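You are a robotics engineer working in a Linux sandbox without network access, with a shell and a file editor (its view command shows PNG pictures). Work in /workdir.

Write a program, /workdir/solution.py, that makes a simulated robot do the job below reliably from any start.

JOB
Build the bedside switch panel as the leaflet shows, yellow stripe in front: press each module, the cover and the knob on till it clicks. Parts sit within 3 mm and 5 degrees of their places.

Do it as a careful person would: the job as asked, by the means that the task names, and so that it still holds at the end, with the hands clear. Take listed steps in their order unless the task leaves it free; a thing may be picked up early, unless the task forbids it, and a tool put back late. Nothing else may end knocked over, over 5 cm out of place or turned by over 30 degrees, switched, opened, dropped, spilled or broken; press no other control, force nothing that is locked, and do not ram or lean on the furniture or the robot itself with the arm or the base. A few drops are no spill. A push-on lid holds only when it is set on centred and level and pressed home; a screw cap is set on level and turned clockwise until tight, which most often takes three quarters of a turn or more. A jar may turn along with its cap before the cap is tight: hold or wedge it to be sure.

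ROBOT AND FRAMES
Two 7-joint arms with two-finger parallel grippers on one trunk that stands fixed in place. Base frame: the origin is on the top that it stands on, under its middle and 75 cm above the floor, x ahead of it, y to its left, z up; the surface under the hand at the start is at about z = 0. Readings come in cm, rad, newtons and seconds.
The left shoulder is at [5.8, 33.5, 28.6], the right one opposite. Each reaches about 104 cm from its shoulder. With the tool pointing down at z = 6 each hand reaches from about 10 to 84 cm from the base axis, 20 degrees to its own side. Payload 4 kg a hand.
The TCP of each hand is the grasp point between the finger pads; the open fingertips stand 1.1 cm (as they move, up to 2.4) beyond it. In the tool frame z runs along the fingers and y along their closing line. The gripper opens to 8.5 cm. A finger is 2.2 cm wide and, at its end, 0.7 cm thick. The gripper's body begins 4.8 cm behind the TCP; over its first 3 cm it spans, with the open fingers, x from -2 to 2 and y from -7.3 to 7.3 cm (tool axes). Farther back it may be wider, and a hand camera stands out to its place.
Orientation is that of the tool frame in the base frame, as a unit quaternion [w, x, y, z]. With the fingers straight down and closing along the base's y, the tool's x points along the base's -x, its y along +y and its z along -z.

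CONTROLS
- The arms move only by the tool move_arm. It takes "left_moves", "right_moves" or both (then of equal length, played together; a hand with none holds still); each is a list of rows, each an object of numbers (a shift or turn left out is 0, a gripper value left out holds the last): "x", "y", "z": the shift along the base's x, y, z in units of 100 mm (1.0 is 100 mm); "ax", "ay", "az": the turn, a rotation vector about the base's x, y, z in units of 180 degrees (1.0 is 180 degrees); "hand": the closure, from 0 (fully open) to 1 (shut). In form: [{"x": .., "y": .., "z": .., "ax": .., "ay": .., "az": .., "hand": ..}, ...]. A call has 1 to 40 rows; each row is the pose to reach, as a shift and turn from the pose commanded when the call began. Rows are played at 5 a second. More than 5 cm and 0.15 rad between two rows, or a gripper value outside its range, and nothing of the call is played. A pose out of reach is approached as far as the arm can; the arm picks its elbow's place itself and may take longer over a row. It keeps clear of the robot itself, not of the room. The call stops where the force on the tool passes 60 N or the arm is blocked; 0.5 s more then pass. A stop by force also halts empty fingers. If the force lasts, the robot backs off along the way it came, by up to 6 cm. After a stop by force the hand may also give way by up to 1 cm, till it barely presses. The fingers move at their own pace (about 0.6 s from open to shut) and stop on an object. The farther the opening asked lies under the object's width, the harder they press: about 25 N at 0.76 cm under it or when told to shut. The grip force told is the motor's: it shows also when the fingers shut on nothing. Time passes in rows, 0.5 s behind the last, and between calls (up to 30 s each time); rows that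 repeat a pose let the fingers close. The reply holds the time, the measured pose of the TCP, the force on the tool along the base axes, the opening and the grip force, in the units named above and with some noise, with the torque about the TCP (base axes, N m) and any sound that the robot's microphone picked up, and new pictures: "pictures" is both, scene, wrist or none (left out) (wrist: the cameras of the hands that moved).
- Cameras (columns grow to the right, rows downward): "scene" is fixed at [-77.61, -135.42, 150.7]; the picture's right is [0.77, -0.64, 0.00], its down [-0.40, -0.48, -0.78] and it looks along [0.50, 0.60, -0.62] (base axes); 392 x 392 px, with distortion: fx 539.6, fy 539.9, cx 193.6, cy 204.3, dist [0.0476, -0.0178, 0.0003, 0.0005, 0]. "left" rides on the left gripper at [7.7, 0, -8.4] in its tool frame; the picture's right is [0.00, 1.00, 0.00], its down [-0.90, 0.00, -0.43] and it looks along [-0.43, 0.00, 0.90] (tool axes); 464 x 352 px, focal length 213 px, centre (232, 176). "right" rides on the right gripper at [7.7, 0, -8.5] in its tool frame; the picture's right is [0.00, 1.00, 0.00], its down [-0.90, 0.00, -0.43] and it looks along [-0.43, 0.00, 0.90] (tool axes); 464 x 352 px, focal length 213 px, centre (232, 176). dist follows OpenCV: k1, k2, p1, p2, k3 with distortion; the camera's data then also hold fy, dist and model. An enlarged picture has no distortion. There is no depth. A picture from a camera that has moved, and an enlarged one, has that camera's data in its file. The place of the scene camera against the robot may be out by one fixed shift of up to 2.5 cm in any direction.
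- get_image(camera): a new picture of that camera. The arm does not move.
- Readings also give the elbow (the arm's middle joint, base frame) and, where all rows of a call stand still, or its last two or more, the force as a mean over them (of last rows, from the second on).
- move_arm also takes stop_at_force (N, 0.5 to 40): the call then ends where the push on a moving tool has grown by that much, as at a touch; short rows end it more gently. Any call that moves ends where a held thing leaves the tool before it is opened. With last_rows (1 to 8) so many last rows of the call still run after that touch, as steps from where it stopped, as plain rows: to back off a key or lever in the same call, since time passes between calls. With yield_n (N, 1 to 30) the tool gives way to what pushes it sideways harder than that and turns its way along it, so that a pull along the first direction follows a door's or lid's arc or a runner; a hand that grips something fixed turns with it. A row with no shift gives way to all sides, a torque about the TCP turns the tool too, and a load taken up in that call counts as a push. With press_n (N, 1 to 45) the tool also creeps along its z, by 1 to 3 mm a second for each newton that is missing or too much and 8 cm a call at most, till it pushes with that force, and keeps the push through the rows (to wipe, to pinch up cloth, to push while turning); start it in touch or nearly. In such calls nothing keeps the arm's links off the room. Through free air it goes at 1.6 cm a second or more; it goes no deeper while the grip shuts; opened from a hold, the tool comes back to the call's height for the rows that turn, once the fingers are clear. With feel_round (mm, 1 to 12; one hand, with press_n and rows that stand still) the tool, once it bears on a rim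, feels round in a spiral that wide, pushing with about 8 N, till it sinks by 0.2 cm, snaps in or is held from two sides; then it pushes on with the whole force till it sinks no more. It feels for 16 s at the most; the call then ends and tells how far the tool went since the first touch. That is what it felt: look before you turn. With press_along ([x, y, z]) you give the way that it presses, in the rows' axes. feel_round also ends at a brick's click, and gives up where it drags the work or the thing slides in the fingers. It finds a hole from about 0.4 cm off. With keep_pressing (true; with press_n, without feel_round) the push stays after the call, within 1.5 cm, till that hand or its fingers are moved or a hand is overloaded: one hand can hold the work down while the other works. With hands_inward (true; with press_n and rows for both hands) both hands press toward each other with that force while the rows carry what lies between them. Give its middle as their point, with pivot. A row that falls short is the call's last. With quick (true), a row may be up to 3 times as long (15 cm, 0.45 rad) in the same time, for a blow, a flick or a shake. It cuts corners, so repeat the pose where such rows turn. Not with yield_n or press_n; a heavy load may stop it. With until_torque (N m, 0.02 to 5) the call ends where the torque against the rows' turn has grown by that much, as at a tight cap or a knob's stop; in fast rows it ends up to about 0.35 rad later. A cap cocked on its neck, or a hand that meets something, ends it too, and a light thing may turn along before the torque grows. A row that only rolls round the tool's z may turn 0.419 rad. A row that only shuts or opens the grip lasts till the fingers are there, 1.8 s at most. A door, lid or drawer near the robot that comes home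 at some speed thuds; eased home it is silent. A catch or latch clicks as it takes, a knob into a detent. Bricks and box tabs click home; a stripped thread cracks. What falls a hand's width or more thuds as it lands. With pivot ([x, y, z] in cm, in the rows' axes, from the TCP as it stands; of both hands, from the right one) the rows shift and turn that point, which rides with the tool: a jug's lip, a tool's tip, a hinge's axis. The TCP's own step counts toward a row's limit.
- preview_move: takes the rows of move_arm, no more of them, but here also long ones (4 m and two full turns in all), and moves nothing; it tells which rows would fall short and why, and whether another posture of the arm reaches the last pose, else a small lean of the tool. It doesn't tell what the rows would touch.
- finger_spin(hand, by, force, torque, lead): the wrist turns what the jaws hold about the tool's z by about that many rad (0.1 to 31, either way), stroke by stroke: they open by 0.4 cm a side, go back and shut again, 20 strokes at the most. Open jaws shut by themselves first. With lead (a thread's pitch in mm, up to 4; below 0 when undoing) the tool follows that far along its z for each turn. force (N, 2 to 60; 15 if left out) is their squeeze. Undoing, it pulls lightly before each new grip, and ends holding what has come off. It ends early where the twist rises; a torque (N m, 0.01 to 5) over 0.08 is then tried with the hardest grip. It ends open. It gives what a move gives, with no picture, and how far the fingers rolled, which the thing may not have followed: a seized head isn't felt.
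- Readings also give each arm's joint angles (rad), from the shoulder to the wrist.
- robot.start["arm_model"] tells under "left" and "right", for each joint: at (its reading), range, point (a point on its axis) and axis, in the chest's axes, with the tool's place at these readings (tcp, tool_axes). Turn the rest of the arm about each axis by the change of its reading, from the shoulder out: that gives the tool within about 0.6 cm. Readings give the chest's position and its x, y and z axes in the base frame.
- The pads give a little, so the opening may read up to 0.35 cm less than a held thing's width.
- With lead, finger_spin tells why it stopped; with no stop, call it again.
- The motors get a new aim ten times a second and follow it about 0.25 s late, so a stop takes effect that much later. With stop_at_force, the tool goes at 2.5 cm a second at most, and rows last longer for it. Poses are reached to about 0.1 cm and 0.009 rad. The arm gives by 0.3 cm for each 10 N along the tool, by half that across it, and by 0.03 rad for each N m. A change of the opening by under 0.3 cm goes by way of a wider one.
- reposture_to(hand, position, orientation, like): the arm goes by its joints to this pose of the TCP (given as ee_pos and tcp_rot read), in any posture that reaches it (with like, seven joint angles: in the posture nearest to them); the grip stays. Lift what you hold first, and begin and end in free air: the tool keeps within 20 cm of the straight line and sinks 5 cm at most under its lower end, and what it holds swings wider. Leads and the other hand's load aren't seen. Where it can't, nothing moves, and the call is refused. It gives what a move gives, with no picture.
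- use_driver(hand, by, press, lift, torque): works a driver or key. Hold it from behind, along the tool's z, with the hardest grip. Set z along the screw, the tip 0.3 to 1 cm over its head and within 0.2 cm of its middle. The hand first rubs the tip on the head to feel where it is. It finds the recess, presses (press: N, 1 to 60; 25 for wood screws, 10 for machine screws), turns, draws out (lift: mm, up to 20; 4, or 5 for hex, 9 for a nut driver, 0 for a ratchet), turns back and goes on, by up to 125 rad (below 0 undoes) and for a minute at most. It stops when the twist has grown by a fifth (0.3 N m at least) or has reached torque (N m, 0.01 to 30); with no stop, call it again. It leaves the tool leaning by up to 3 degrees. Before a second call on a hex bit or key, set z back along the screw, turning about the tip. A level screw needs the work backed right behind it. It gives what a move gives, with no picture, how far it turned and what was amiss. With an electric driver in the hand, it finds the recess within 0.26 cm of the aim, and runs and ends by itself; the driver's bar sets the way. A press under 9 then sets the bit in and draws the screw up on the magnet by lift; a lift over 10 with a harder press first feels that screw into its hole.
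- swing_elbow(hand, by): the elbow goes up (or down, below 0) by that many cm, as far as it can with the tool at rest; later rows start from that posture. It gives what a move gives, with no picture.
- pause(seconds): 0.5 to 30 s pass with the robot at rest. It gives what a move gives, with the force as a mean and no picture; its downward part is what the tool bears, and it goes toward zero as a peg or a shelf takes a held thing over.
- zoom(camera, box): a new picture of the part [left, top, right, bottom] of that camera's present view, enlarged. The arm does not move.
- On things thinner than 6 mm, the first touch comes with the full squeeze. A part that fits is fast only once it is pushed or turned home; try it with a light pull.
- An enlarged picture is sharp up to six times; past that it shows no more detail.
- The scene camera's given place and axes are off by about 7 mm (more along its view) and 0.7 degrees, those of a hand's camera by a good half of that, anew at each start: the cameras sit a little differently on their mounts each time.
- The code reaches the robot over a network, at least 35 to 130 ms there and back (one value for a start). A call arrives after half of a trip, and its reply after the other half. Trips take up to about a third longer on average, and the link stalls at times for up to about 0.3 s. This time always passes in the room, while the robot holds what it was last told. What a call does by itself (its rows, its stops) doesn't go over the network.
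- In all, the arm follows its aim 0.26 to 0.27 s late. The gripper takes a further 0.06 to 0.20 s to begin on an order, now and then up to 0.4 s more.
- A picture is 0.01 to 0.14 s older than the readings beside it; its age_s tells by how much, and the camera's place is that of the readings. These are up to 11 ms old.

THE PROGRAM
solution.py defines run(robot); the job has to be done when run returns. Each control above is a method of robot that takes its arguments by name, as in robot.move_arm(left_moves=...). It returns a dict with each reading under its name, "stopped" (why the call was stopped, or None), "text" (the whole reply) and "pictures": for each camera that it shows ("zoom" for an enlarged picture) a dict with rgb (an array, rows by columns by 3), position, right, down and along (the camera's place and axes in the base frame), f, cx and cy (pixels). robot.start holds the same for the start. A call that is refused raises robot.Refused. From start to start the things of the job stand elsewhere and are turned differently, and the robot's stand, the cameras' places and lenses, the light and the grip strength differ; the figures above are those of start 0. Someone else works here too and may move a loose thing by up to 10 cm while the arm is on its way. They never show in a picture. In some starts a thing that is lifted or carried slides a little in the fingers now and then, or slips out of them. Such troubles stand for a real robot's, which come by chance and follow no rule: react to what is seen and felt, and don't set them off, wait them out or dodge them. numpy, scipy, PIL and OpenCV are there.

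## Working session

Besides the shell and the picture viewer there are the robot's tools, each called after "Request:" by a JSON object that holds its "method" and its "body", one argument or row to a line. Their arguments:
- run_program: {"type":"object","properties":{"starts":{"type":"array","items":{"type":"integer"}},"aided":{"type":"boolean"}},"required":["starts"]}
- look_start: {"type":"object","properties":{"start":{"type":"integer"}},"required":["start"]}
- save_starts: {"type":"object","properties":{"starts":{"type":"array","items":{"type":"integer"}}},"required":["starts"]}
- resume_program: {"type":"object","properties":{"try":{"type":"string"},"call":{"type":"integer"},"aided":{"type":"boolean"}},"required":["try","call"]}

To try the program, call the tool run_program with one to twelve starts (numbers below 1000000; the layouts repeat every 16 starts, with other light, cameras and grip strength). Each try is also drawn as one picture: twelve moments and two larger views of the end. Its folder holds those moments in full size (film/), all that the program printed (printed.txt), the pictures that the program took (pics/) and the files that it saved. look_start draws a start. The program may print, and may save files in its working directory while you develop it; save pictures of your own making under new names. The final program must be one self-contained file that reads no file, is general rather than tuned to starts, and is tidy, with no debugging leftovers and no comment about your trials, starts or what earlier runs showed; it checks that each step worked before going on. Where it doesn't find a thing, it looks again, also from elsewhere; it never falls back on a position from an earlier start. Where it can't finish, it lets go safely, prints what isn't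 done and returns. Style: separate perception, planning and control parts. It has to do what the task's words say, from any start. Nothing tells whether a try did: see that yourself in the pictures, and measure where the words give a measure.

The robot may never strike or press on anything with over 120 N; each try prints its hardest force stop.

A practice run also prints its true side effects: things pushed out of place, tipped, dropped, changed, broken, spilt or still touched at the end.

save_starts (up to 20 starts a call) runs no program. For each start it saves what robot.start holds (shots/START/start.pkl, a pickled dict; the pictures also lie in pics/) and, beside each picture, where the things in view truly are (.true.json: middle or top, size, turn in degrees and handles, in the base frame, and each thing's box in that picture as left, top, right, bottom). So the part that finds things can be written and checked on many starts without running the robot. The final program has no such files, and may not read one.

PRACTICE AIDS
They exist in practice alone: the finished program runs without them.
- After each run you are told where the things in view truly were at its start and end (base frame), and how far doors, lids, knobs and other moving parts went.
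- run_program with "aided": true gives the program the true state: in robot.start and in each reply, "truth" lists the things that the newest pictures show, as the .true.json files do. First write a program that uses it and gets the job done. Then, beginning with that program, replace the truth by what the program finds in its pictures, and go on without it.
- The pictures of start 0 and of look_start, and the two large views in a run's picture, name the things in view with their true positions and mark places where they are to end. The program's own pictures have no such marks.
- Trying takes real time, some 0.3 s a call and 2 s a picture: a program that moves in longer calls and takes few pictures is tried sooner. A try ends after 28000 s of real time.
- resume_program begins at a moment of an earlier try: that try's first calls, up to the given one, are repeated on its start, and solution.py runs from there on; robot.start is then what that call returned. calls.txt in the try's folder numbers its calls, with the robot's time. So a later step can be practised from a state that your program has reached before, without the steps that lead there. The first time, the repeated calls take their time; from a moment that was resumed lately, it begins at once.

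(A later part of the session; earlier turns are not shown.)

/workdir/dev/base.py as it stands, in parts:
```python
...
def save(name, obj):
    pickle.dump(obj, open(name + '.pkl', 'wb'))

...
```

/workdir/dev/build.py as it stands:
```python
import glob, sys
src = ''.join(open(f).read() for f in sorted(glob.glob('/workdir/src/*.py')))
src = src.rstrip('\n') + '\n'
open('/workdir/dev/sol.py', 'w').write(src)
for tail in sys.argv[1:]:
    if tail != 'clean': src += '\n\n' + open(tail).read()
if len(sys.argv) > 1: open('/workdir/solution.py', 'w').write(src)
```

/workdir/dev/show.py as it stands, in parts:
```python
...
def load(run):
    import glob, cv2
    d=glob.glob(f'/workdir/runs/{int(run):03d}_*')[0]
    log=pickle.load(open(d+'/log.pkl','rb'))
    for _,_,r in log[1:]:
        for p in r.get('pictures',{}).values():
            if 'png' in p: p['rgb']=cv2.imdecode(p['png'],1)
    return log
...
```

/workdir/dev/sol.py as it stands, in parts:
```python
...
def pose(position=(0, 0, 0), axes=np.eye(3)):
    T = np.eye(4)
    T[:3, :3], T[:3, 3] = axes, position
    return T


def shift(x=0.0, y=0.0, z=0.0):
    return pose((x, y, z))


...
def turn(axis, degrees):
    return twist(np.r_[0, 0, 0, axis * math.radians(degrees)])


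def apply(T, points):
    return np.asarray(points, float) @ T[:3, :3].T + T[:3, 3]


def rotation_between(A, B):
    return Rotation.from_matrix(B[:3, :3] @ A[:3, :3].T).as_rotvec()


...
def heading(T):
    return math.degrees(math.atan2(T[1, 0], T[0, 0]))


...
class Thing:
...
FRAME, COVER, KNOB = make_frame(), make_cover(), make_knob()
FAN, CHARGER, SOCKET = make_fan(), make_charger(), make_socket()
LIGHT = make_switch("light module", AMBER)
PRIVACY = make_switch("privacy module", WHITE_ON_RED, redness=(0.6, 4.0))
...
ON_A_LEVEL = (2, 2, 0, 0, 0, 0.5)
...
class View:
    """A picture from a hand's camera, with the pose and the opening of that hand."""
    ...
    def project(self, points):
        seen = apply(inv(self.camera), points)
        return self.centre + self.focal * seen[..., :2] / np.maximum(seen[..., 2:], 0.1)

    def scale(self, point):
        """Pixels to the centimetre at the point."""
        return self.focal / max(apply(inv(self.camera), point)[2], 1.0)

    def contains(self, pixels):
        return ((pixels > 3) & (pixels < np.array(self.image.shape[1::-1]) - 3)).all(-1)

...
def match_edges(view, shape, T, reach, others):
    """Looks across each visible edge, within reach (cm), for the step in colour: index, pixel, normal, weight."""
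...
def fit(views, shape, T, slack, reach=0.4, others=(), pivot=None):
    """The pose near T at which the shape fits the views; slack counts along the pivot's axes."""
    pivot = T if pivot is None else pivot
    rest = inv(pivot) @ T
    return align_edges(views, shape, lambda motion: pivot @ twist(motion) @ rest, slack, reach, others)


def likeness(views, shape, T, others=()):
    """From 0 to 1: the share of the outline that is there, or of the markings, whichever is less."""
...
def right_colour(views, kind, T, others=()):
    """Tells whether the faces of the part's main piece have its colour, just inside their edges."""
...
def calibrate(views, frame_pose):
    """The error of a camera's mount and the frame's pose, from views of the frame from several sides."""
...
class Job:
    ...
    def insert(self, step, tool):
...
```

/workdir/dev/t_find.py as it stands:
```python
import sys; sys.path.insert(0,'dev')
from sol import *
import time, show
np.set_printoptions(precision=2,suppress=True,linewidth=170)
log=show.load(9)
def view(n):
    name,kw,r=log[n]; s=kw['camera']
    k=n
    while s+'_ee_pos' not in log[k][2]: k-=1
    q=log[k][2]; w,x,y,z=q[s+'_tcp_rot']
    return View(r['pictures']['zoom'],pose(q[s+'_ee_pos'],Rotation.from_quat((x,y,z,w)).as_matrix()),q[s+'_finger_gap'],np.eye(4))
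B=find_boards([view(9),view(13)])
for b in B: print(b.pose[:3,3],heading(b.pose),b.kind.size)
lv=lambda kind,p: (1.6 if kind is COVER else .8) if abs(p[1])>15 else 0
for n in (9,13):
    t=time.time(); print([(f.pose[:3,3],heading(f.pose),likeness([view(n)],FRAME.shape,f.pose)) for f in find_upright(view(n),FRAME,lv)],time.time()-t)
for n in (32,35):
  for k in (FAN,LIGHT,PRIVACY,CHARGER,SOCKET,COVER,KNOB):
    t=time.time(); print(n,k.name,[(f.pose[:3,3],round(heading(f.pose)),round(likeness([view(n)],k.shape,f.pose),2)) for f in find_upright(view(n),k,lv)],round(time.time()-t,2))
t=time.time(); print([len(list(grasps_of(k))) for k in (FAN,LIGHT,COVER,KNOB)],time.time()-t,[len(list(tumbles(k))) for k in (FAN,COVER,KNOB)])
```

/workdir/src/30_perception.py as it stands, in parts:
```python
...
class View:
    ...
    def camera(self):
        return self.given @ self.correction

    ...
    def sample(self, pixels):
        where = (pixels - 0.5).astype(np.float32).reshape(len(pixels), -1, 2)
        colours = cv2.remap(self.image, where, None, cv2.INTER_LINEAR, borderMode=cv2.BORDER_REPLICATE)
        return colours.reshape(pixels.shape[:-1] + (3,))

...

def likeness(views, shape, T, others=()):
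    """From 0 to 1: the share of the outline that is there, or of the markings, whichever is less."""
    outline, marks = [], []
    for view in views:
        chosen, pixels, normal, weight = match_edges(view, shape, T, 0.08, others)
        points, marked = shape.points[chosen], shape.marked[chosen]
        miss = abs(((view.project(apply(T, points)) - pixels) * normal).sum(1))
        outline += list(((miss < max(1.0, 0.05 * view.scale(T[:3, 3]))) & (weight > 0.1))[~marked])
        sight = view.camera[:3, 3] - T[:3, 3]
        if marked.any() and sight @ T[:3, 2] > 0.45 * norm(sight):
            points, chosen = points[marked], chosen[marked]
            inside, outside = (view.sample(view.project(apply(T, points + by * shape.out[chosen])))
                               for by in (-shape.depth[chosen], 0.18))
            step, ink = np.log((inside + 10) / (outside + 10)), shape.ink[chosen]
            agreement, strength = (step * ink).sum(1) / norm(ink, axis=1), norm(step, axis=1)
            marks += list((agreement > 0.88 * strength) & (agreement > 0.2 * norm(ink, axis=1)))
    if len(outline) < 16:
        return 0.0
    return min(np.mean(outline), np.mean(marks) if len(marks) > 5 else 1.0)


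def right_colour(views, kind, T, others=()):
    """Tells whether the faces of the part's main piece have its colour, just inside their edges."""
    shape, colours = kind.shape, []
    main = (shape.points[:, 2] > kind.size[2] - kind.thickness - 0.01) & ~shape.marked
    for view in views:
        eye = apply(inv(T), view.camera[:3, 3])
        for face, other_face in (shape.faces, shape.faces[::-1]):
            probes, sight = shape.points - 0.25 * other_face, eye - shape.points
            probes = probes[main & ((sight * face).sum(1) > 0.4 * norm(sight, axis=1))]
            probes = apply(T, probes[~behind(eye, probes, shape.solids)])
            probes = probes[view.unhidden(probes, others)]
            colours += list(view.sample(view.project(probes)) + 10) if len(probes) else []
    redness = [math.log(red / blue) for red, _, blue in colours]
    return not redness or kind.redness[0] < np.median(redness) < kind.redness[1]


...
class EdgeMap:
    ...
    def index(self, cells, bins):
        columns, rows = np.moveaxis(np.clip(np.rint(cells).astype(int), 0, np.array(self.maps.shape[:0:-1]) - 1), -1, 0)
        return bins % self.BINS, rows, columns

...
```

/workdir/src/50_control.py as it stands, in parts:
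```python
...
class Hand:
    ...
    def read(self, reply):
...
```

```bash
cd /workdir; export OMP_NUM_THREADS=1
cat > dev/tools.py <<'E'
import sys; sys.path.insert(0,'/workdir/dev')
from sol import *
import time, show
from PIL import Image
np.set_printoptions(precision=2,suppress=True,linewidth=190)
def getview(log,n,corr=None):
    name,kw,r=log[n]; s=kw['camera']
    k=n
    while s+'_ee_pos' not in log[k][2]: k-=1
    q=log[k][2]; w,x,y,z=q[s+'_tcp_rot']
    v=View(r['pictures']['zoom'],pose(q[s+'_ee_pos'],Rotation.from_quat((x,y,z,w)).as_matrix()),q[s+'_finger_gap'],np.eye(4) if corr is None else corr[s])
    v.rgb=r['pictures']['zoom']['rgb']; v.side=s; v.truth=r.get('truth',[])
    return v
def overlay(view, things, k=2, gain=1.3, others=()):
    im = cv2.resize(np.clip(view.rgb * gain, 0, 255).astype(np.uint8), None, fx=k, fy=k, interpolation=cv2.INTER_CUBIC)
    for t in things:
        shape,T=t.kind.shape,t.pose
        idx, m, n, w = match_edges(view, shape, T, 0.08, [o for o in others if o is not t])
        if not len(idx): continue
        uv = view.project(apply(T, shape.points[idx])); r = abs(((uv - m) * n).sum(1))
        for p, ri, wi in zip(uv, r, w):
            cv2.circle(im, (int((p[0] * k - .5) * 16), int((p[1] * k - .5) * 16)), 20, (0, 255, 0) if ri < max(1,.05*view.scale(T[:3,3])) and wi > 0.1 else (255, 0, 255), -1, cv2.LINE_AA, 4)
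    return im
def sheet(ims,cols,path='/workdir/view/a.png'):
    ims=list(ims)
    while len(ims)%cols: ims.append(np.zeros_like(ims[0]))
    Image.fromarray(np.vstack([np.hstack(ims[i:i+cols]) for i in range(0,len(ims),cols)])).save(path)
KINDS={'fan module':FAN,'light module':LIGHT,'privacy module':PRIVACY,'charger module':CHARGER,'three pin module':SOCKET,'cover plate':COVER,'fan knob':KNOB,'switch frame':FRAME}
HALF={FAN:2.15,LIGHT:1.8,PRIVACY:1.8,CHARGER:1.65,SOCKET:1.65,COVER:.5,KNOB:.8,FRAME:1.75}
def truth(r):
    out=[]
    for t in r if isinstance(r,list) else r.get('truth',[]):
        if t['name'] in KINDS:
            k=KINDS[t['name']]; c=t['centre']; z=c[2]-HALF[k]
            for lv in (0,.8,1.6):
                if abs(z-lv)<.07: z=lv
            th=Thing(k,shift(c[0],c[1],z)@turn(Z,t['yaw'])); th.tilt=t['tilt']; th.c=c; out.append(th)
    return out
def corrections(log):
    corr={}
    zs=[n for n,(name,kw,r) in enumerate(log) if name=='zoom']
    F=[t for t in truth(log[zs[1]][2])+truth(log[zs[0]][2]) if t.kind is FRAME][0].pose
    for ns in (zs[2:5],zs[5:8]):
        V=[getview(log,n) for n in ns]
        corr[V[0].side],F=calibrate(V,F)
    return corr,F
E
cat > dev/t2.py <<'E'
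from tools import *
log=show.load(9); corr,F=corrections(log)
for s in corr: print(s,corr[s][:3,3],rotation_between(np.eye(4),corr[s])*57.3)
print(F[:3,3],heading(F))
ims=[]
for n in (9,16,32,35):
    v=getview(log,n,corr if n>13 else None); th=[t for t in truth(v.truth) if v.contains(v.project(t.centre))]
    for t in th:
        t.pose=fit([v],t.kind.shape,t.pose,ON_A_LEVEL)
        if n!=16: print(n,t.kind.name,t.pose[:3,3],round(likeness([v],t.kind.shape,t.pose),2),right_colour([v],t.kind,t.pose))
    ims.append(overlay(v,th))
sheet(ims,2)
E
cd dev; python3 t2.py
```

```text
left [ 0.06  0.17 -0.13] [-0.21  0.07 -0.07]
right [ 0.08 -0.18 -0.13] [ 0.06 -0.22  0.11]
[24.6  -0.22  0.  ] -91.09650115694913
9 frame [24.28 -0.31  0.  ] 0.5 True
9 fan module [21.55 21.88  0.8 ] 0.86 True
9 three pin module [ 21.69 -22.04   0.8 ] 0.81 True
9 knob [ 21.85 -32.05   0.8 ] 1.0 True
9 cover [ 30.83 -26.98   1.6 ] 0.96 True
32 three pin module [ 22.01 -21.97   0.8 ] 0.82 True
32 knob [ 22.03 -32.     0.8 ] 0.93 True
32 cover [ 31.04 -26.97   1.6 ] 0.74 True
35 fan module [22.07 22.08  0.8 ] 0.84 True
35 light module [31.06 18.99  0.8 ] 0.62 True
35 light module [22.12 32.1   0.8 ] 0.65 True
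35 privacy module [29.41 31.07  0.8 ] 0.75 True
35 charger module [29.6  24.65  0.8 ] 0.59 True
```

View /workdir/view/a.png

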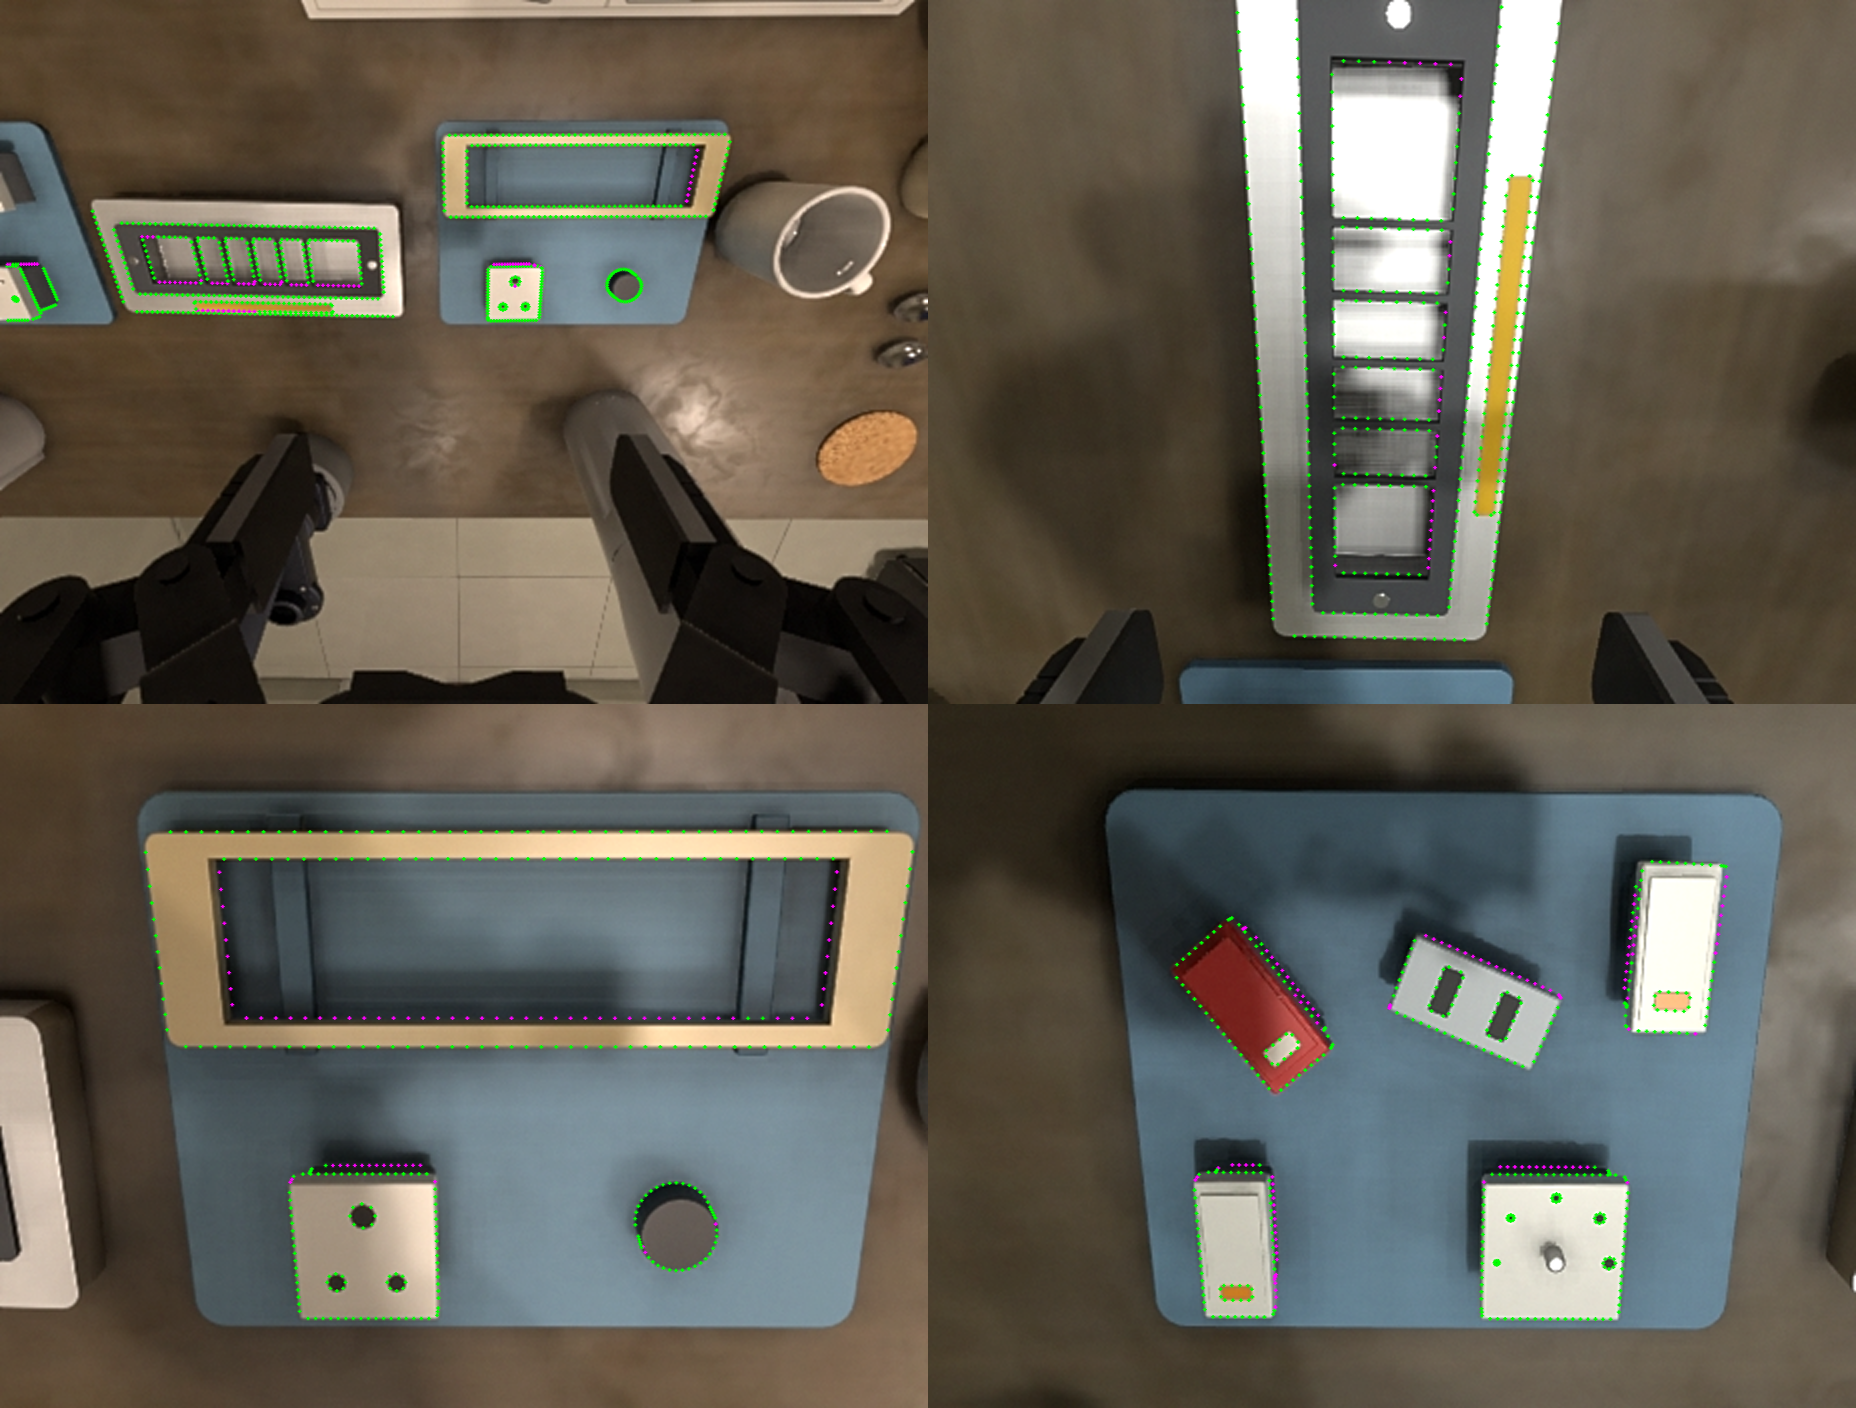

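```bash
cd /workdir/src
python3 - <<'E'
p='30_perception.py'; s=open(p).read()
a=s.index("def likeness("); b=s.index("def right_colour")
s=s[:a]+'''def likeness(views, shape, T, others=()):
    """From 0 to 1: the share of the outline that is there, or less if the markings are not."""
    hits, worth, marks = [], [], []
    for view in views:
        chosen, pixels, normal, weight = match_edges(view, shape, T, 0.08, others)
        points, marked, scale = shape.points[chosen], shape.marked[chosen], view.scale(T[:3, 3])
        eye = apply(inv(T), view.camera[:3, 3])
        miss = abs(((view.project(apply(T, points)) - pixels) * normal).sum(1))
        hits += list(((miss < max(1.0, 0.05 * scale)) & (weight > 0.1))[~marked])
        # A face that looks upward is lit; the edge of any other is often lost in shadow.
        first, second = (face[chosen] for face in shape.faces)
        face = np.where(((eye - points) * first).sum(1, keepdims=True) > 0, first, second)
        worth += list(np.where(face @ T[2, :3] > 0.5, 1.0, 0.3)[~marked])
        if marked.any() and eye[2] - points[marked, 2].mean() > 0.45 * norm(eye):
            points, chosen = points[marked], chosen[marked]
            inside, outside = (view.sample(view.project(apply(T, points + by * shape.out[chosen])))
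                               for by in (-shape.depth[chosen], max(0.18, 1.5 / scale)))
            step, ink = np.log((inside + 10) / (outside + 10)), shape.ink[chosen]
            agreement, strength = (step * ink).sum(1) / norm(ink, axis=1), norm(step, axis=1)
            marks += list((agreement > 0.88 * strength) & (agreement > 0.12 * norm(ink, axis=1)))
    if len(hits) < 16:
        return 0.0
    return min(np.average(hits, weights=worth), np.mean(marks) + 0.2 if len(marks) > 5 else 1.0)


'''+s[b:]
open(p,'w').write(s)
E
cd /workdir; python3 dev/build.py dev/tail_rec.py; export OMP_NUM_THREADS=1; python3 dev/t_find.py
```

```text
[ 26.83 -26.5    0.  ] 90.0 (23.666664123535156, 16.999998092651367, 0.8)
[26.83 25.67  0.  ] 90.0 (20.666667938232422, 17.666667938232422, 0.8)
[(array([24.28, -0.31,  0.  ]), -90.97187628981584, np.float64(0.7172413793103449))] 1.9005565643310547
[(array([24.85,  0.04,  0.  ]), -91.49359202478489, np.float64(0.7344827586206897))] 1.4153804779052734
32 fan module [(array([ 30.96, -35.11,   0.8 ]), 0, np.float64(0.65))] 0.71
32 light module [] 0.35
32 privacy module [] 0.33
32 charger module [] 0.23
32 three pin module [(array([ 21.76, -22.02,   0.8 ]), -90, np.float64(0.91)), (array([ 30.87, -18.86,   0.8 ]), 0, np.float64(0.66))] 0.67
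32 cover [(array([ 30.8 , -27.01,   1.6 ]), 90, np.float64(0.89)), (array([ 30.78, -23.41,   1.6 ]), 90, np.float64(0.67))] 0.25
32 knob [(array([ 21.8 , -32.05,   0.8 ]), 4, np.float64(0.89))] 0.26
35 fan module [(array([22.38, 22.2 ,  0.8 ]), -90, np.float64(0.92))] 0.68
35 light module [(array([22.44, 32.15,  0.8 ]), -90, np.float64(0.8))] 0.35
35 privacy module [(array([29.69, 31.13,  0.8 ]), -52, np.float64(0.88))] 0.33
35 charger module [(array([29.86, 24.74,  0.8 ]), 157, np.float64(0.79))] 0.22
35 three pin module [] 0.64
35 cover [] 0.23
35 knob [] 0.28
[280, 568, 96, 576] 0.39952802658081055 [54, 19, 10]
```

Request:
{"method": "run_program", "body": {
  "starts": [0,6,12,10],
  "aided": true
}}

```text
start 0: the program ran to its end; ended at 373 s after 180 calls; force stops 0; side effects: bp cover is still touched; picture: runs/010_start0/film.png
truly, at the start (base frame, cm): switch frame middle [24.6, -0.2, 1.8], turned -91.0 degrees; fan module middle [22.0, 22.0, 3.0], turned -90.0 degrees; light module middle [31.0, 19.0, 2.6], turned -90.0 degrees; light module middle [22.0, 32.0, 2.6], turned -90.0 degrees; privacy module middle [29.3, 31.0, 2.6], turned -52.0 degrees; charger module middle [29.5, 24.6, 2.5], turned 158.0 degrees; three pin module middle [22.0, -22.0, 2.5], turned -90.0 degrees; fan knob middle [22.0, -32.0, 1.6], turned -90.0 degrees; cover plate middle [31.0, -27.0, 2.1], turned -90.0 degrees; kettle switch middle [47.8, 18.4, 19.7], turned to 0.0 degrees (shut 0.0, open 14.0); kettle lid middle [48.4, 28.6, 19.2], turned to -0.0 degrees (shut 0.0, open 80.0); kettle middle [48.2, 25.8, 10.8], turned -93.0 degrees; switch panel leaflet middle [51.2, -27.7, 13.3], turned -90.0 degrees; kettle base middle [48.3, 28.5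, 1.2], turned -93.0 degrees; kettle cord middle [59.2, 15.6, 0.4]; kettle plug middle [67.9, 41.0, 7.0], turned -90.0 degrees
truly, at the end (base frame, cm): switch frame middle [24.6, -0.2, 1.8], turned -91.0 degrees; fan module middle [24.7, 6.5, 3.5], turned -91.0 degrees; light module middle [24.7, 3.1, 3.1], turned -91.0 degrees; light module middle [24.6, 0.9, 3.1], turned -91.0 degrees; privacy module middle [24.5, -1.4, 3.1], turned -91.0 degrees; charger module middle [24.5, -3.6, 3.0], turned -91.0 degrees; three pin module middle [24.4, -7.0, 3.0], turned -92.0 degrees; fan knob middle [22.0, -32.0, 1.6], turned -90.0 degrees; cover plate middle [24.6, -3.8, 5.2], turned -92.0 degrees; module board middle [26.5, 25.5, 0.4], turned -90.0 degrees; middle desk drawer middle [12.0, -15.2, -12.2], slid to 0.0 (shut 0.0, open 35.0); cover board middle [26.5, -27.0, 0.8], turned -90.0 degrees; kettle lid middle [48.4, 28.6, 19.2], turned to -0.0 degrees (shut 0.0, open 80.0); kettle switch middle [47.8, 18.4, 19.7], turned to 0.0 degrees (shut 0.0, open 14.0); hair dryer middle [46.0, 72.4, 41.8], turned -89.0 degrees; kettle middle [48.2, 25.8, 10.8], turned -93.0 degrees
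truly, parts that move: kettle switch turns from 0 (shut) to 14 (open) degrees: 0 at the start, 0 to 0 on the way, 0 at the end; kettle lid turns from 0 (shut) to 80 (open) degrees: -0 at the start, -0 to -0 on the way, -0 at the end; middle desk drawer slides from 0 (shut) to 350 (open) mm: 0 at the start, 0 to 0 on the way, 0 at the end; left desk drawer slides from 0 (shut) to 350 (open) mm: 0 at the start, 0 to 0 on the way, 0 at the end
01] F=[-2.8, -5.1, 13.9] gap=4.48 heard: snap
[49] pick left light module@[31.1 18.9  0.8],-93,0 g(w=4.45,c=0.0,lean=0)
   [71] move_arm 156.5 [24.67, 2.85, 6.01] F=[-3.1, 2.1, 19.2] gap=4.48 heard: snap
[73] pick right light module@[22.1 32.1  0.8],-90,0 g(w=4.45,c=0.0,lean=12)
   [90] move_arm 197.2 [24.6, 0.25, 5.95] F=[-1.4, -4.8, 17.6] gap=4.45 heard: snap
[92] pick right privacy module@[29.4 31.   0.8],-52,0 g(w=4.45,c=0.0,lean=0)
[112] press privacy module
   [115] move_arm 241.7 [24.6, -1.36, 7.11] F=[-3.3, -5.4, 25.2] gap=0.0 heard: snap
[116] pick right charger module@[29.6 24.6  0.8],158,0 g(w=4.45,c=0.0,lean=0)
   [129] move_arm 271.3 [24.52, -4.06, 5.97] F=[0.3, -0.5, 1.8] gap=4.49 heard: snap | stopped in row 17 (right hand): the force on the tool changed by as much as was asked; the commanded pose now lies on the row's line, as
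[131] pick left three pin module@[ 22.1 -22.    0.8],-90,0 g(w=4.45,c=0.0,lean=0)
   [140] move_arm 295.6 [24.56, -6.98, 12.0] F=[0.1, 0.2, -0.9] gap=0.0 stopped in row 12 (left hand): the held thing left the tool; the commanded pose is now the measured one
[140] SETBACK the three pin module slipped out of the fingers
[140] recover
[140] search three pin module
[142] pick left three pin module@[ 22.8 -17.8   0.8],-91,0 g(w=4.45,c=0.0,lean=0)
   [157] move_arm 328.6 [24.42, -6.98, 6.07] F=[0.1, 6.3, 13.8] gap=4.46 heard: snap
[159] pick left cover@[ 31.1 -23.4   1.6],90,0 g(w=5.9,c=0.0,lean=0)
[164] SETBACK the cover has moved
[164] recover
[165] search cover
[167] pick right cover@[ 31.1 -23.3   1.6],90,0 g(w=5.9,c=0.0,lean=0)
   [180] move_arm 373.4 [24.65, -0.17, 7.23] F=[-0.1, 0.6, -0.2] gap=5.87 stopped in row 7 (right hand): the force on the tool changed by as much as was asked; the commanded pose now lies on the row's line, as far along as t
[180] SETBACK the cover does not go in
[180] recover
 handling of the above exception, another exception occurred:

Traceback (most recent call last):
  File "solution.py", line 1410, in run
    _run(rec)
    ~~~~^^^^^
  File "solution.py", line 1368, in run
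    Job(robot).run()
    ~~~~~~~~~~~~~~^^
  File "solution.py", line 1362, in run
    self.mount(step)
    ~~~~~~~~~~^^^^^^
  File "solution.py", line 1355, in mount
    self.recover()
    ~~~~~~~~~~~~^^
  File "solution.py", line 1399, in g
    return f(self, *a, **k)
  File "solution.py", line 1329, in recover
    raise RuntimeError("setback with a load")
RuntimeError: setback with a load

calls 181 pictures 50 cpu 20

start 6: the program ran to its end; ended at 209 s after 82 calls; force stops 0; side effects: none; picture: runs/010_start6/film.png
truly, at the start (base frame, cm): switch frame middle [21.0, 0.0, 1.8], turned -90.0 degrees; fan module middle [17.0, 22.0, 3.0], turned -90.0 degrees; light module middle [26.0, 19.0, 2.6], turned -90.0 degrees; light module middle [17.0, 32.0, 2.6], turned -90.0 degrees; privacy module middle [26.0, 32.0, 2.6], turned -90.0 degrees; charger module middle [26.0, 25.5, 2.5], turned -90.0 degrees; fan knob middle [17.0, -32.0, 1.6], turned -90.0 degrees; cover plate middle [26.0, -27.0, 2.1], turned -90.0 degrees; kettle switch middle [42.8, 18.4, 19.7], turned to 0.0 degrees (shut 0.0, open 14.0); kettle lid middle [43.4, 28.6, 19.2], turned to -0.0 degrees (shut 0.0, open 80.0); kettle middle [43.2, 25.8, 10.8], turned -93.0 degrees; switch panel leaflet middle [46.2, -27.5, 13.3], turned -90.0 degrees; kettle base middle [43.3, 28.5, 1.2], turned -93.0 degrees; kettle cord middle [54.2, 15.6, 0.4]; module board middle [21.5, 25.5, 0.4], turned -90.0 degrees; glass middle [35.5, 44.4, 5.0], turned -70.0 degrees
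truly, at the end (base frame, cm): switch frame middle [21.0, 0.0, 1.8], turned -90.0 degrees; fan module middle [21.0, 6.7, 3.5], turned -90.0 degrees; light module middle [26.0, 19.0, 2.6], turned -90.0 degrees; light module middle [21.0, 3.4, 3.1], turned -89.0 degrees; privacy module middle [26.0, 32.0, 2.6], turned -90.0 degrees; charger module middle [26.0, 25.5, 2.5], turned -90.0 degrees; three pin module middle [17.0, -22.0, 2.5], turned -90.0 degrees; fan knob middle [17.0, -32.0, 1.6], turned -90.0 degrees; cover plate middle [26.0, -27.0, 2.1], turned -90.0 degrees; mug middle [21.0, -44.5, 4.3], turned -125.0 degrees; kettle lid middle [43.4, 28.6, 19.2], turned to -0.0 degrees (shut 0.0, open 80.0); mug middle [25.0, -58.5, 4.3], turned -140.0 degrees; cover board middle [21.5, -27.0, 0.8], turned -90.0 degrees; kettle switch middle [42.8, 18.4, 19.7], turned to 0.0 degrees (shut 0.0, open 14.0); switch panel leaflet middle [46.2, -27.5, 13.3], turned -90.0 degrees; sugar pot middle [37.5, -54.5, 2.1], turned -90.0 degrees
truly, parts that move: kettle switch turns from 0 (shut) to 14 (open) degrees: 0 at the start, 0 to 0 on the way, 0 at the end; kettle lid turns from 0 (shut) to 80 (open) degrees: -0 at the start, -0 to -0 on the way, -0 at the end; spray trigger turns from 0 (shut) to 20 (open) degrees: -0 at the start, -0 to -0 on the way, -0 at the end; middle desk drawer slides from 0 (shut) to 350 (open) mm: 0 at the start, 0 to 0 on the way, 0 at the end; left desk drawer slides from 0 (shut) to 350 (open) mm: 0 at the start, 0 to 0 on the way, 0 at the end
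[30] pick right fan module@[17.2 22.   0.8],-90,0 g(w=4.45,c=0.0,lean=0)
   [47] move_arm 116.7 [21.01, 6.76, 6.05] F=[-1.8, -2.9, 13.6] gap=4.44 heard: snap
[49] pick left light module@[17.2 32.   0.8],-90,0 g(w=4.45,c=0.0,lean=45)
[65] press light module
   [68] move_arm 166.6 [21.18, 3.45, 7.11] F=[-4.1, 3.7, 31.0] gap=0.01 heard: snap
[69] search light module
[82] SETBACK no way was found to grip the light module
[82] recover
[82] SETBACK no way was found to grip the light module
[82] recover
[82] SETBACK no way was found to grip the light module
[82] recover
[82] SETBACK no way was found to grip the light module
[82] recover
[82] SETBACK no way was found to grip the light module
[82] recover
[82] SETBACK no way was found to grip the light module
[82] recover
[82] SETBACK no way was found to grip the light module
[82] recover
[82] SETBACK no way was found to grip the light module
[82] recover
Traceback (most recent call last):
  File "solution.py", line 1410, in run
    _run(rec)
    ~~~~^^^^^
  File "solution.py", line 1368, in run
    Job(robot).run()
    ~~~~~~~~~~~~~~^^
  File "solution.py", line 1362, in run
    self.mount(step)
    ~~~~~~~~~~^^^^^^
  File "solution.py", line 1356, in mount
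    raise RuntimeError("gave up")
RuntimeError: gave up

calls 83 pictures 24 cpu 54

start 12: the program ran to its end; ended at 127 s after 52 calls; force stops 0; side effects: bp fan is still touched; picture: runs/010_start12/film.png
truly, at the start (base frame, cm): switch frame middle [19.8, -1.0, 1.8], turned 4.0 degrees; fan module middle [21.7, 20.1, 3.0], turned 106.0 degrees; light module middle [29.6, 20.6, 2.6], turned 32.0 degrees; light module middle [22.0, 32.0, 2.6], turned -90.0 degrees; privacy module middle [31.0, 32.0, 2.6], turned -90.0 degrees; charger module middle [31.0, 25.5, 2.5], turned -90.0 degrees; three pin module middle [22.6, -20.8, 2.5], turned -89.0 degrees; fan knob middle [22.8, -30.7, 1.6], turned -89.0 degrees; cover plate middle [31.7, -25.6, 2.1], turned -89.0 degrees; kettle switch middle [47.8, 18.4, 19.7], turned to 0.0 degrees (shut 0.0, open 14.0); kettle lid middle [48.4, 28.6, 19.2], turned to -0.0 degrees (shut 0.0, open 80.0); kettle middle [48.2, 25.8, 10.8], turned -93.0 degrees; switch panel leaflet middle [51.2, -27.5, 13.3], turned -90.0 degrees; kettle base middle [48.3, 28.5, 1.2], turned -93.0 degrees; kettle cord middle [59.2, 15.6, 0.4]; kettle plug middle [67.9, 41.0, 7.0], turned -90.0 degrees
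truly, at the end (base frame, cm): switch frame middle [21.4, 1.1, 1.8], turned -13.0 degrees; fan module middle [21.2, 7.7, 8.3], turned -91.0 degrees; light module middle [29.6, 20.6, 2.6], turned 32.0 degrees; light module middle [22.0, 32.0, 2.6], turned -90.0 degrees; privacy module middle [31.0, 32.0, 2.6], turned -90.0 degrees; charger module middle [31.0, 25.5, 2.5], turned -90.0 degrees; three pin module middle [22.6, -20.8, 2.5], turned -89.0 degrees; fan knob middle [22.8, -30.7, 1.6], turned -89.0 degrees; cover plate middle [31.7, -25.6, 2.1], turned -89.0 degrees; module board middle [26.5, 25.5, 0.4], turned -90.0 degrees; kettle lid middle [48.4, 28.6, 19.2], turned to -0.0 degrees (shut 0.0, open 80.0); kettle switch middle [47.8, 18.4, 19.7], turned to 0.0 degrees (shut 0.0, open 14.0); kettle middle [48.2, 25.8, 10.8], turned -93.0 degrees; middle desk drawer middle [12.0, -15.2, -12.2], slid to 0.0 (shut 0.0, open 35.0); kettle base middle [48.3, 28.5, 1.2], turned -93.0 degrees; cover board middle [27.2, -25.7, 0.8], turned -89.0 degrees
truly, parts that move: kettle switch turns from 0 (shut) to 14 (open) degrees: 0 at the start, 0 to 0 on the way, 0 at the end; kettle lid turns from 0 (shut) to 80 (open) degrees: -0 at the start, -0 to -0 on the way, -0 at the end; middle desk drawer slides from 0 (shut) to 350 (open) mm: 0 at the start, 0 to 0 on the way, 0 at the end; left desk drawer slides from 0 (shut) to 350 (open) mm: 0 at the start, 0 to 0 on the way, 0 at the end
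   [39] move_arm 105.6 [21.65, 1.23, 5.92] F=[0.1, 0.0, 0.5] gap=0.0 stopped in row 16 (right hand): the held thing left the tool; the commanded pose is now the measured one
[42] pick right fan module@[21.7 20.1  0.8],106,0 g(w=4.45,c=0.0,lean=0)
[52] SETBACK the frame is no longer where it was
[52] recover
 handling of the above exception, another exception occurred:

Traceback (most recent call last):
  File "solution.py", line 1410, in run
    _run(rec)
    ~~~~^^^^^
  File "solution.py", line 1368, in run
    Job(robot).run()
    ~~~~~~~~~~~~~~^^
  File "solution.py", line 1362, in run
    self.mount(step)
    ~~~~~~~~~~^^^^^^
  File "solution.py", line 1355, in mount
    self.recover()
    ~~~~~~~~~~~~^^
  File "solution.py", line 1399, in g
    return f(self, *a, **k)
  File "solution.py", line 1329, in recover
    raise RuntimeError("setback with a load")
RuntimeError: setback with a load

calls 53 pictures 16 cpu 11

start 10: the program ran to its end; ended at 125 s after 53 calls; force stops 0; side effects: bp fan is still touched; picture: runs/010_start10/film.png
truly, at the start (base frame, cm): switch frame middle [12.6, 1.0, 1.8], turned -87.0 degrees; fan module middle [22.0, 22.0, 3.0], turned -90.0 degrees; light module middle [31.0, 19.0, 2.6], turned -90.0 degrees; light module middle [20.8, 30.4, 2.6], turned 163.0 degrees; privacy module middle [31.0, 32.0, 2.6], turned -90.0 degrees; charger module middle [30.3, 26.9, 2.5], turned 121.0 degrees; fan knob middle [22.0, -32.0, 1.6], turned -90.0 degrees; cover plate middle [31.0, -27.0, 2.1], turned -90.0 degrees; kettle switch middle [47.8, 18.4, 19.7], turned to 0.0 degrees (shut 0.0, open 14.0); kettle lid middle [48.4, 28.6, 19.2], turned to -0.0 degrees (shut 0.0, open 80.0); kettle middle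 [48.2, 25.8, 10.8], turned -93.0 degrees; switch panel leaflet middle [49.8, -27.3, 13.3], turned -91.0 degrees; kettle base middle [48.3, 28.5, 1.2], turned -93.0 degrees; kettle cord middle [59.2, 15.6, 0.4]; glass middle [40.5, 44.4, 5.0], turned -70.0 degrees; module board middle [26.5, 25.5, 0.4], turned -90.0 degrees
truly, at the end (base frame, cm): switch frame middle [26.0, 2.0, 1.8], turned -83.0 degrees; fan module middle [21.9, 7.0, 8.3], turned -89.0 degrees; light module middle [31.0, 19.0, 2.6], turned -90.0 degrees; light module middle [20.8, 30.4, 2.6], turned 163.0 degrees; privacy module middle [31.0, 32.0, 2.6], turned -90.0 degrees; charger module middle [30.3, 26.9, 2.5], turned 121.0 degrees; three pin module middle [22.0, -22.0, 2.5], turned -90.0 degrees; fan knob middle [22.0, -32.0, 1.6], turned -90.0 degrees; cover plate middle [31.0, -27.0, 2.1], turned -90.0 degrees; module board middle [26.5, 25.5, 0.4], turned -90.0 degrees; kettle lid middle [48.4, 28.6, 19.2], turned to -0.0 degrees (shut 0.0, open 80.0); kettle switch middle [47.8, 18.4, 19.7], turned to 0.0 degrees (shut 0.0, open 14.0); kettle middle [48.2, 25.8, 10.8], turned -93.0 degrees; hair dryer middle [46.0, 72.4, 41.8], turned -89.0 degrees; middle desk drawer middle [12.0, -15.2, -12.2], slid to 0.0 (shut 0.0, open 35.0); kettle base middle [48.3, 28.5, 1.2], turned -93.0 degrees
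truly, parts that move: kettle switch turns from 0 (shut) to 14 (open) degrees: 0 at the start, 0 to 0 on the way, 0 at the end; kettle lid turns from 0 (shut) to 80 (open) degrees: -0 at the start, -0 to -0 on the way, -0 at the end; middle desk drawer slides from 0 (shut) to 350 (open) mm: 0 at the start, 0 to 0 on the way, 0 at the end; spare socket switch turns from 0 (shut) to 14 (open) degrees: 0 at the start, 0 to 0 on the way, 0 at the end; left desk drawer slides from 0 (shut) to 350 (open) mm: 0 at the start, 0 to 0 on the way, 0 at the end
[44] pick right fan module@[22.  22.   0.8],-91,0 g(w=4.45,c=0.0,lean=0)
[53] SETBACK the frame is no longer where it was
[53] recover
 handling of the above exception, another exception occurred:

Traceback (most recent call last):
  File "solution.py", line 1410, in run
    _run(rec)
    ~~~~^^^^^
  File "solution.py", line 1368, in run
    Job(robot).run()
    ~~~~~~~~~~~~~~^^
  File "solution.py", line 1362, in run
    self.mount(step)
    ~~~~~~~~~~^^^^^^
  File "solution.py", line 1355, in mount
    self.recover()
    ~~~~~~~~~~~~^^
  File "solution.py", line 1399, in g
    return f(self, *a, **k)
  File "solution.py", line 1329, in recover
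    raise RuntimeError("setback with a load")
RuntimeError: setback with a load

calls 54 pictures 16 cpu 9
```

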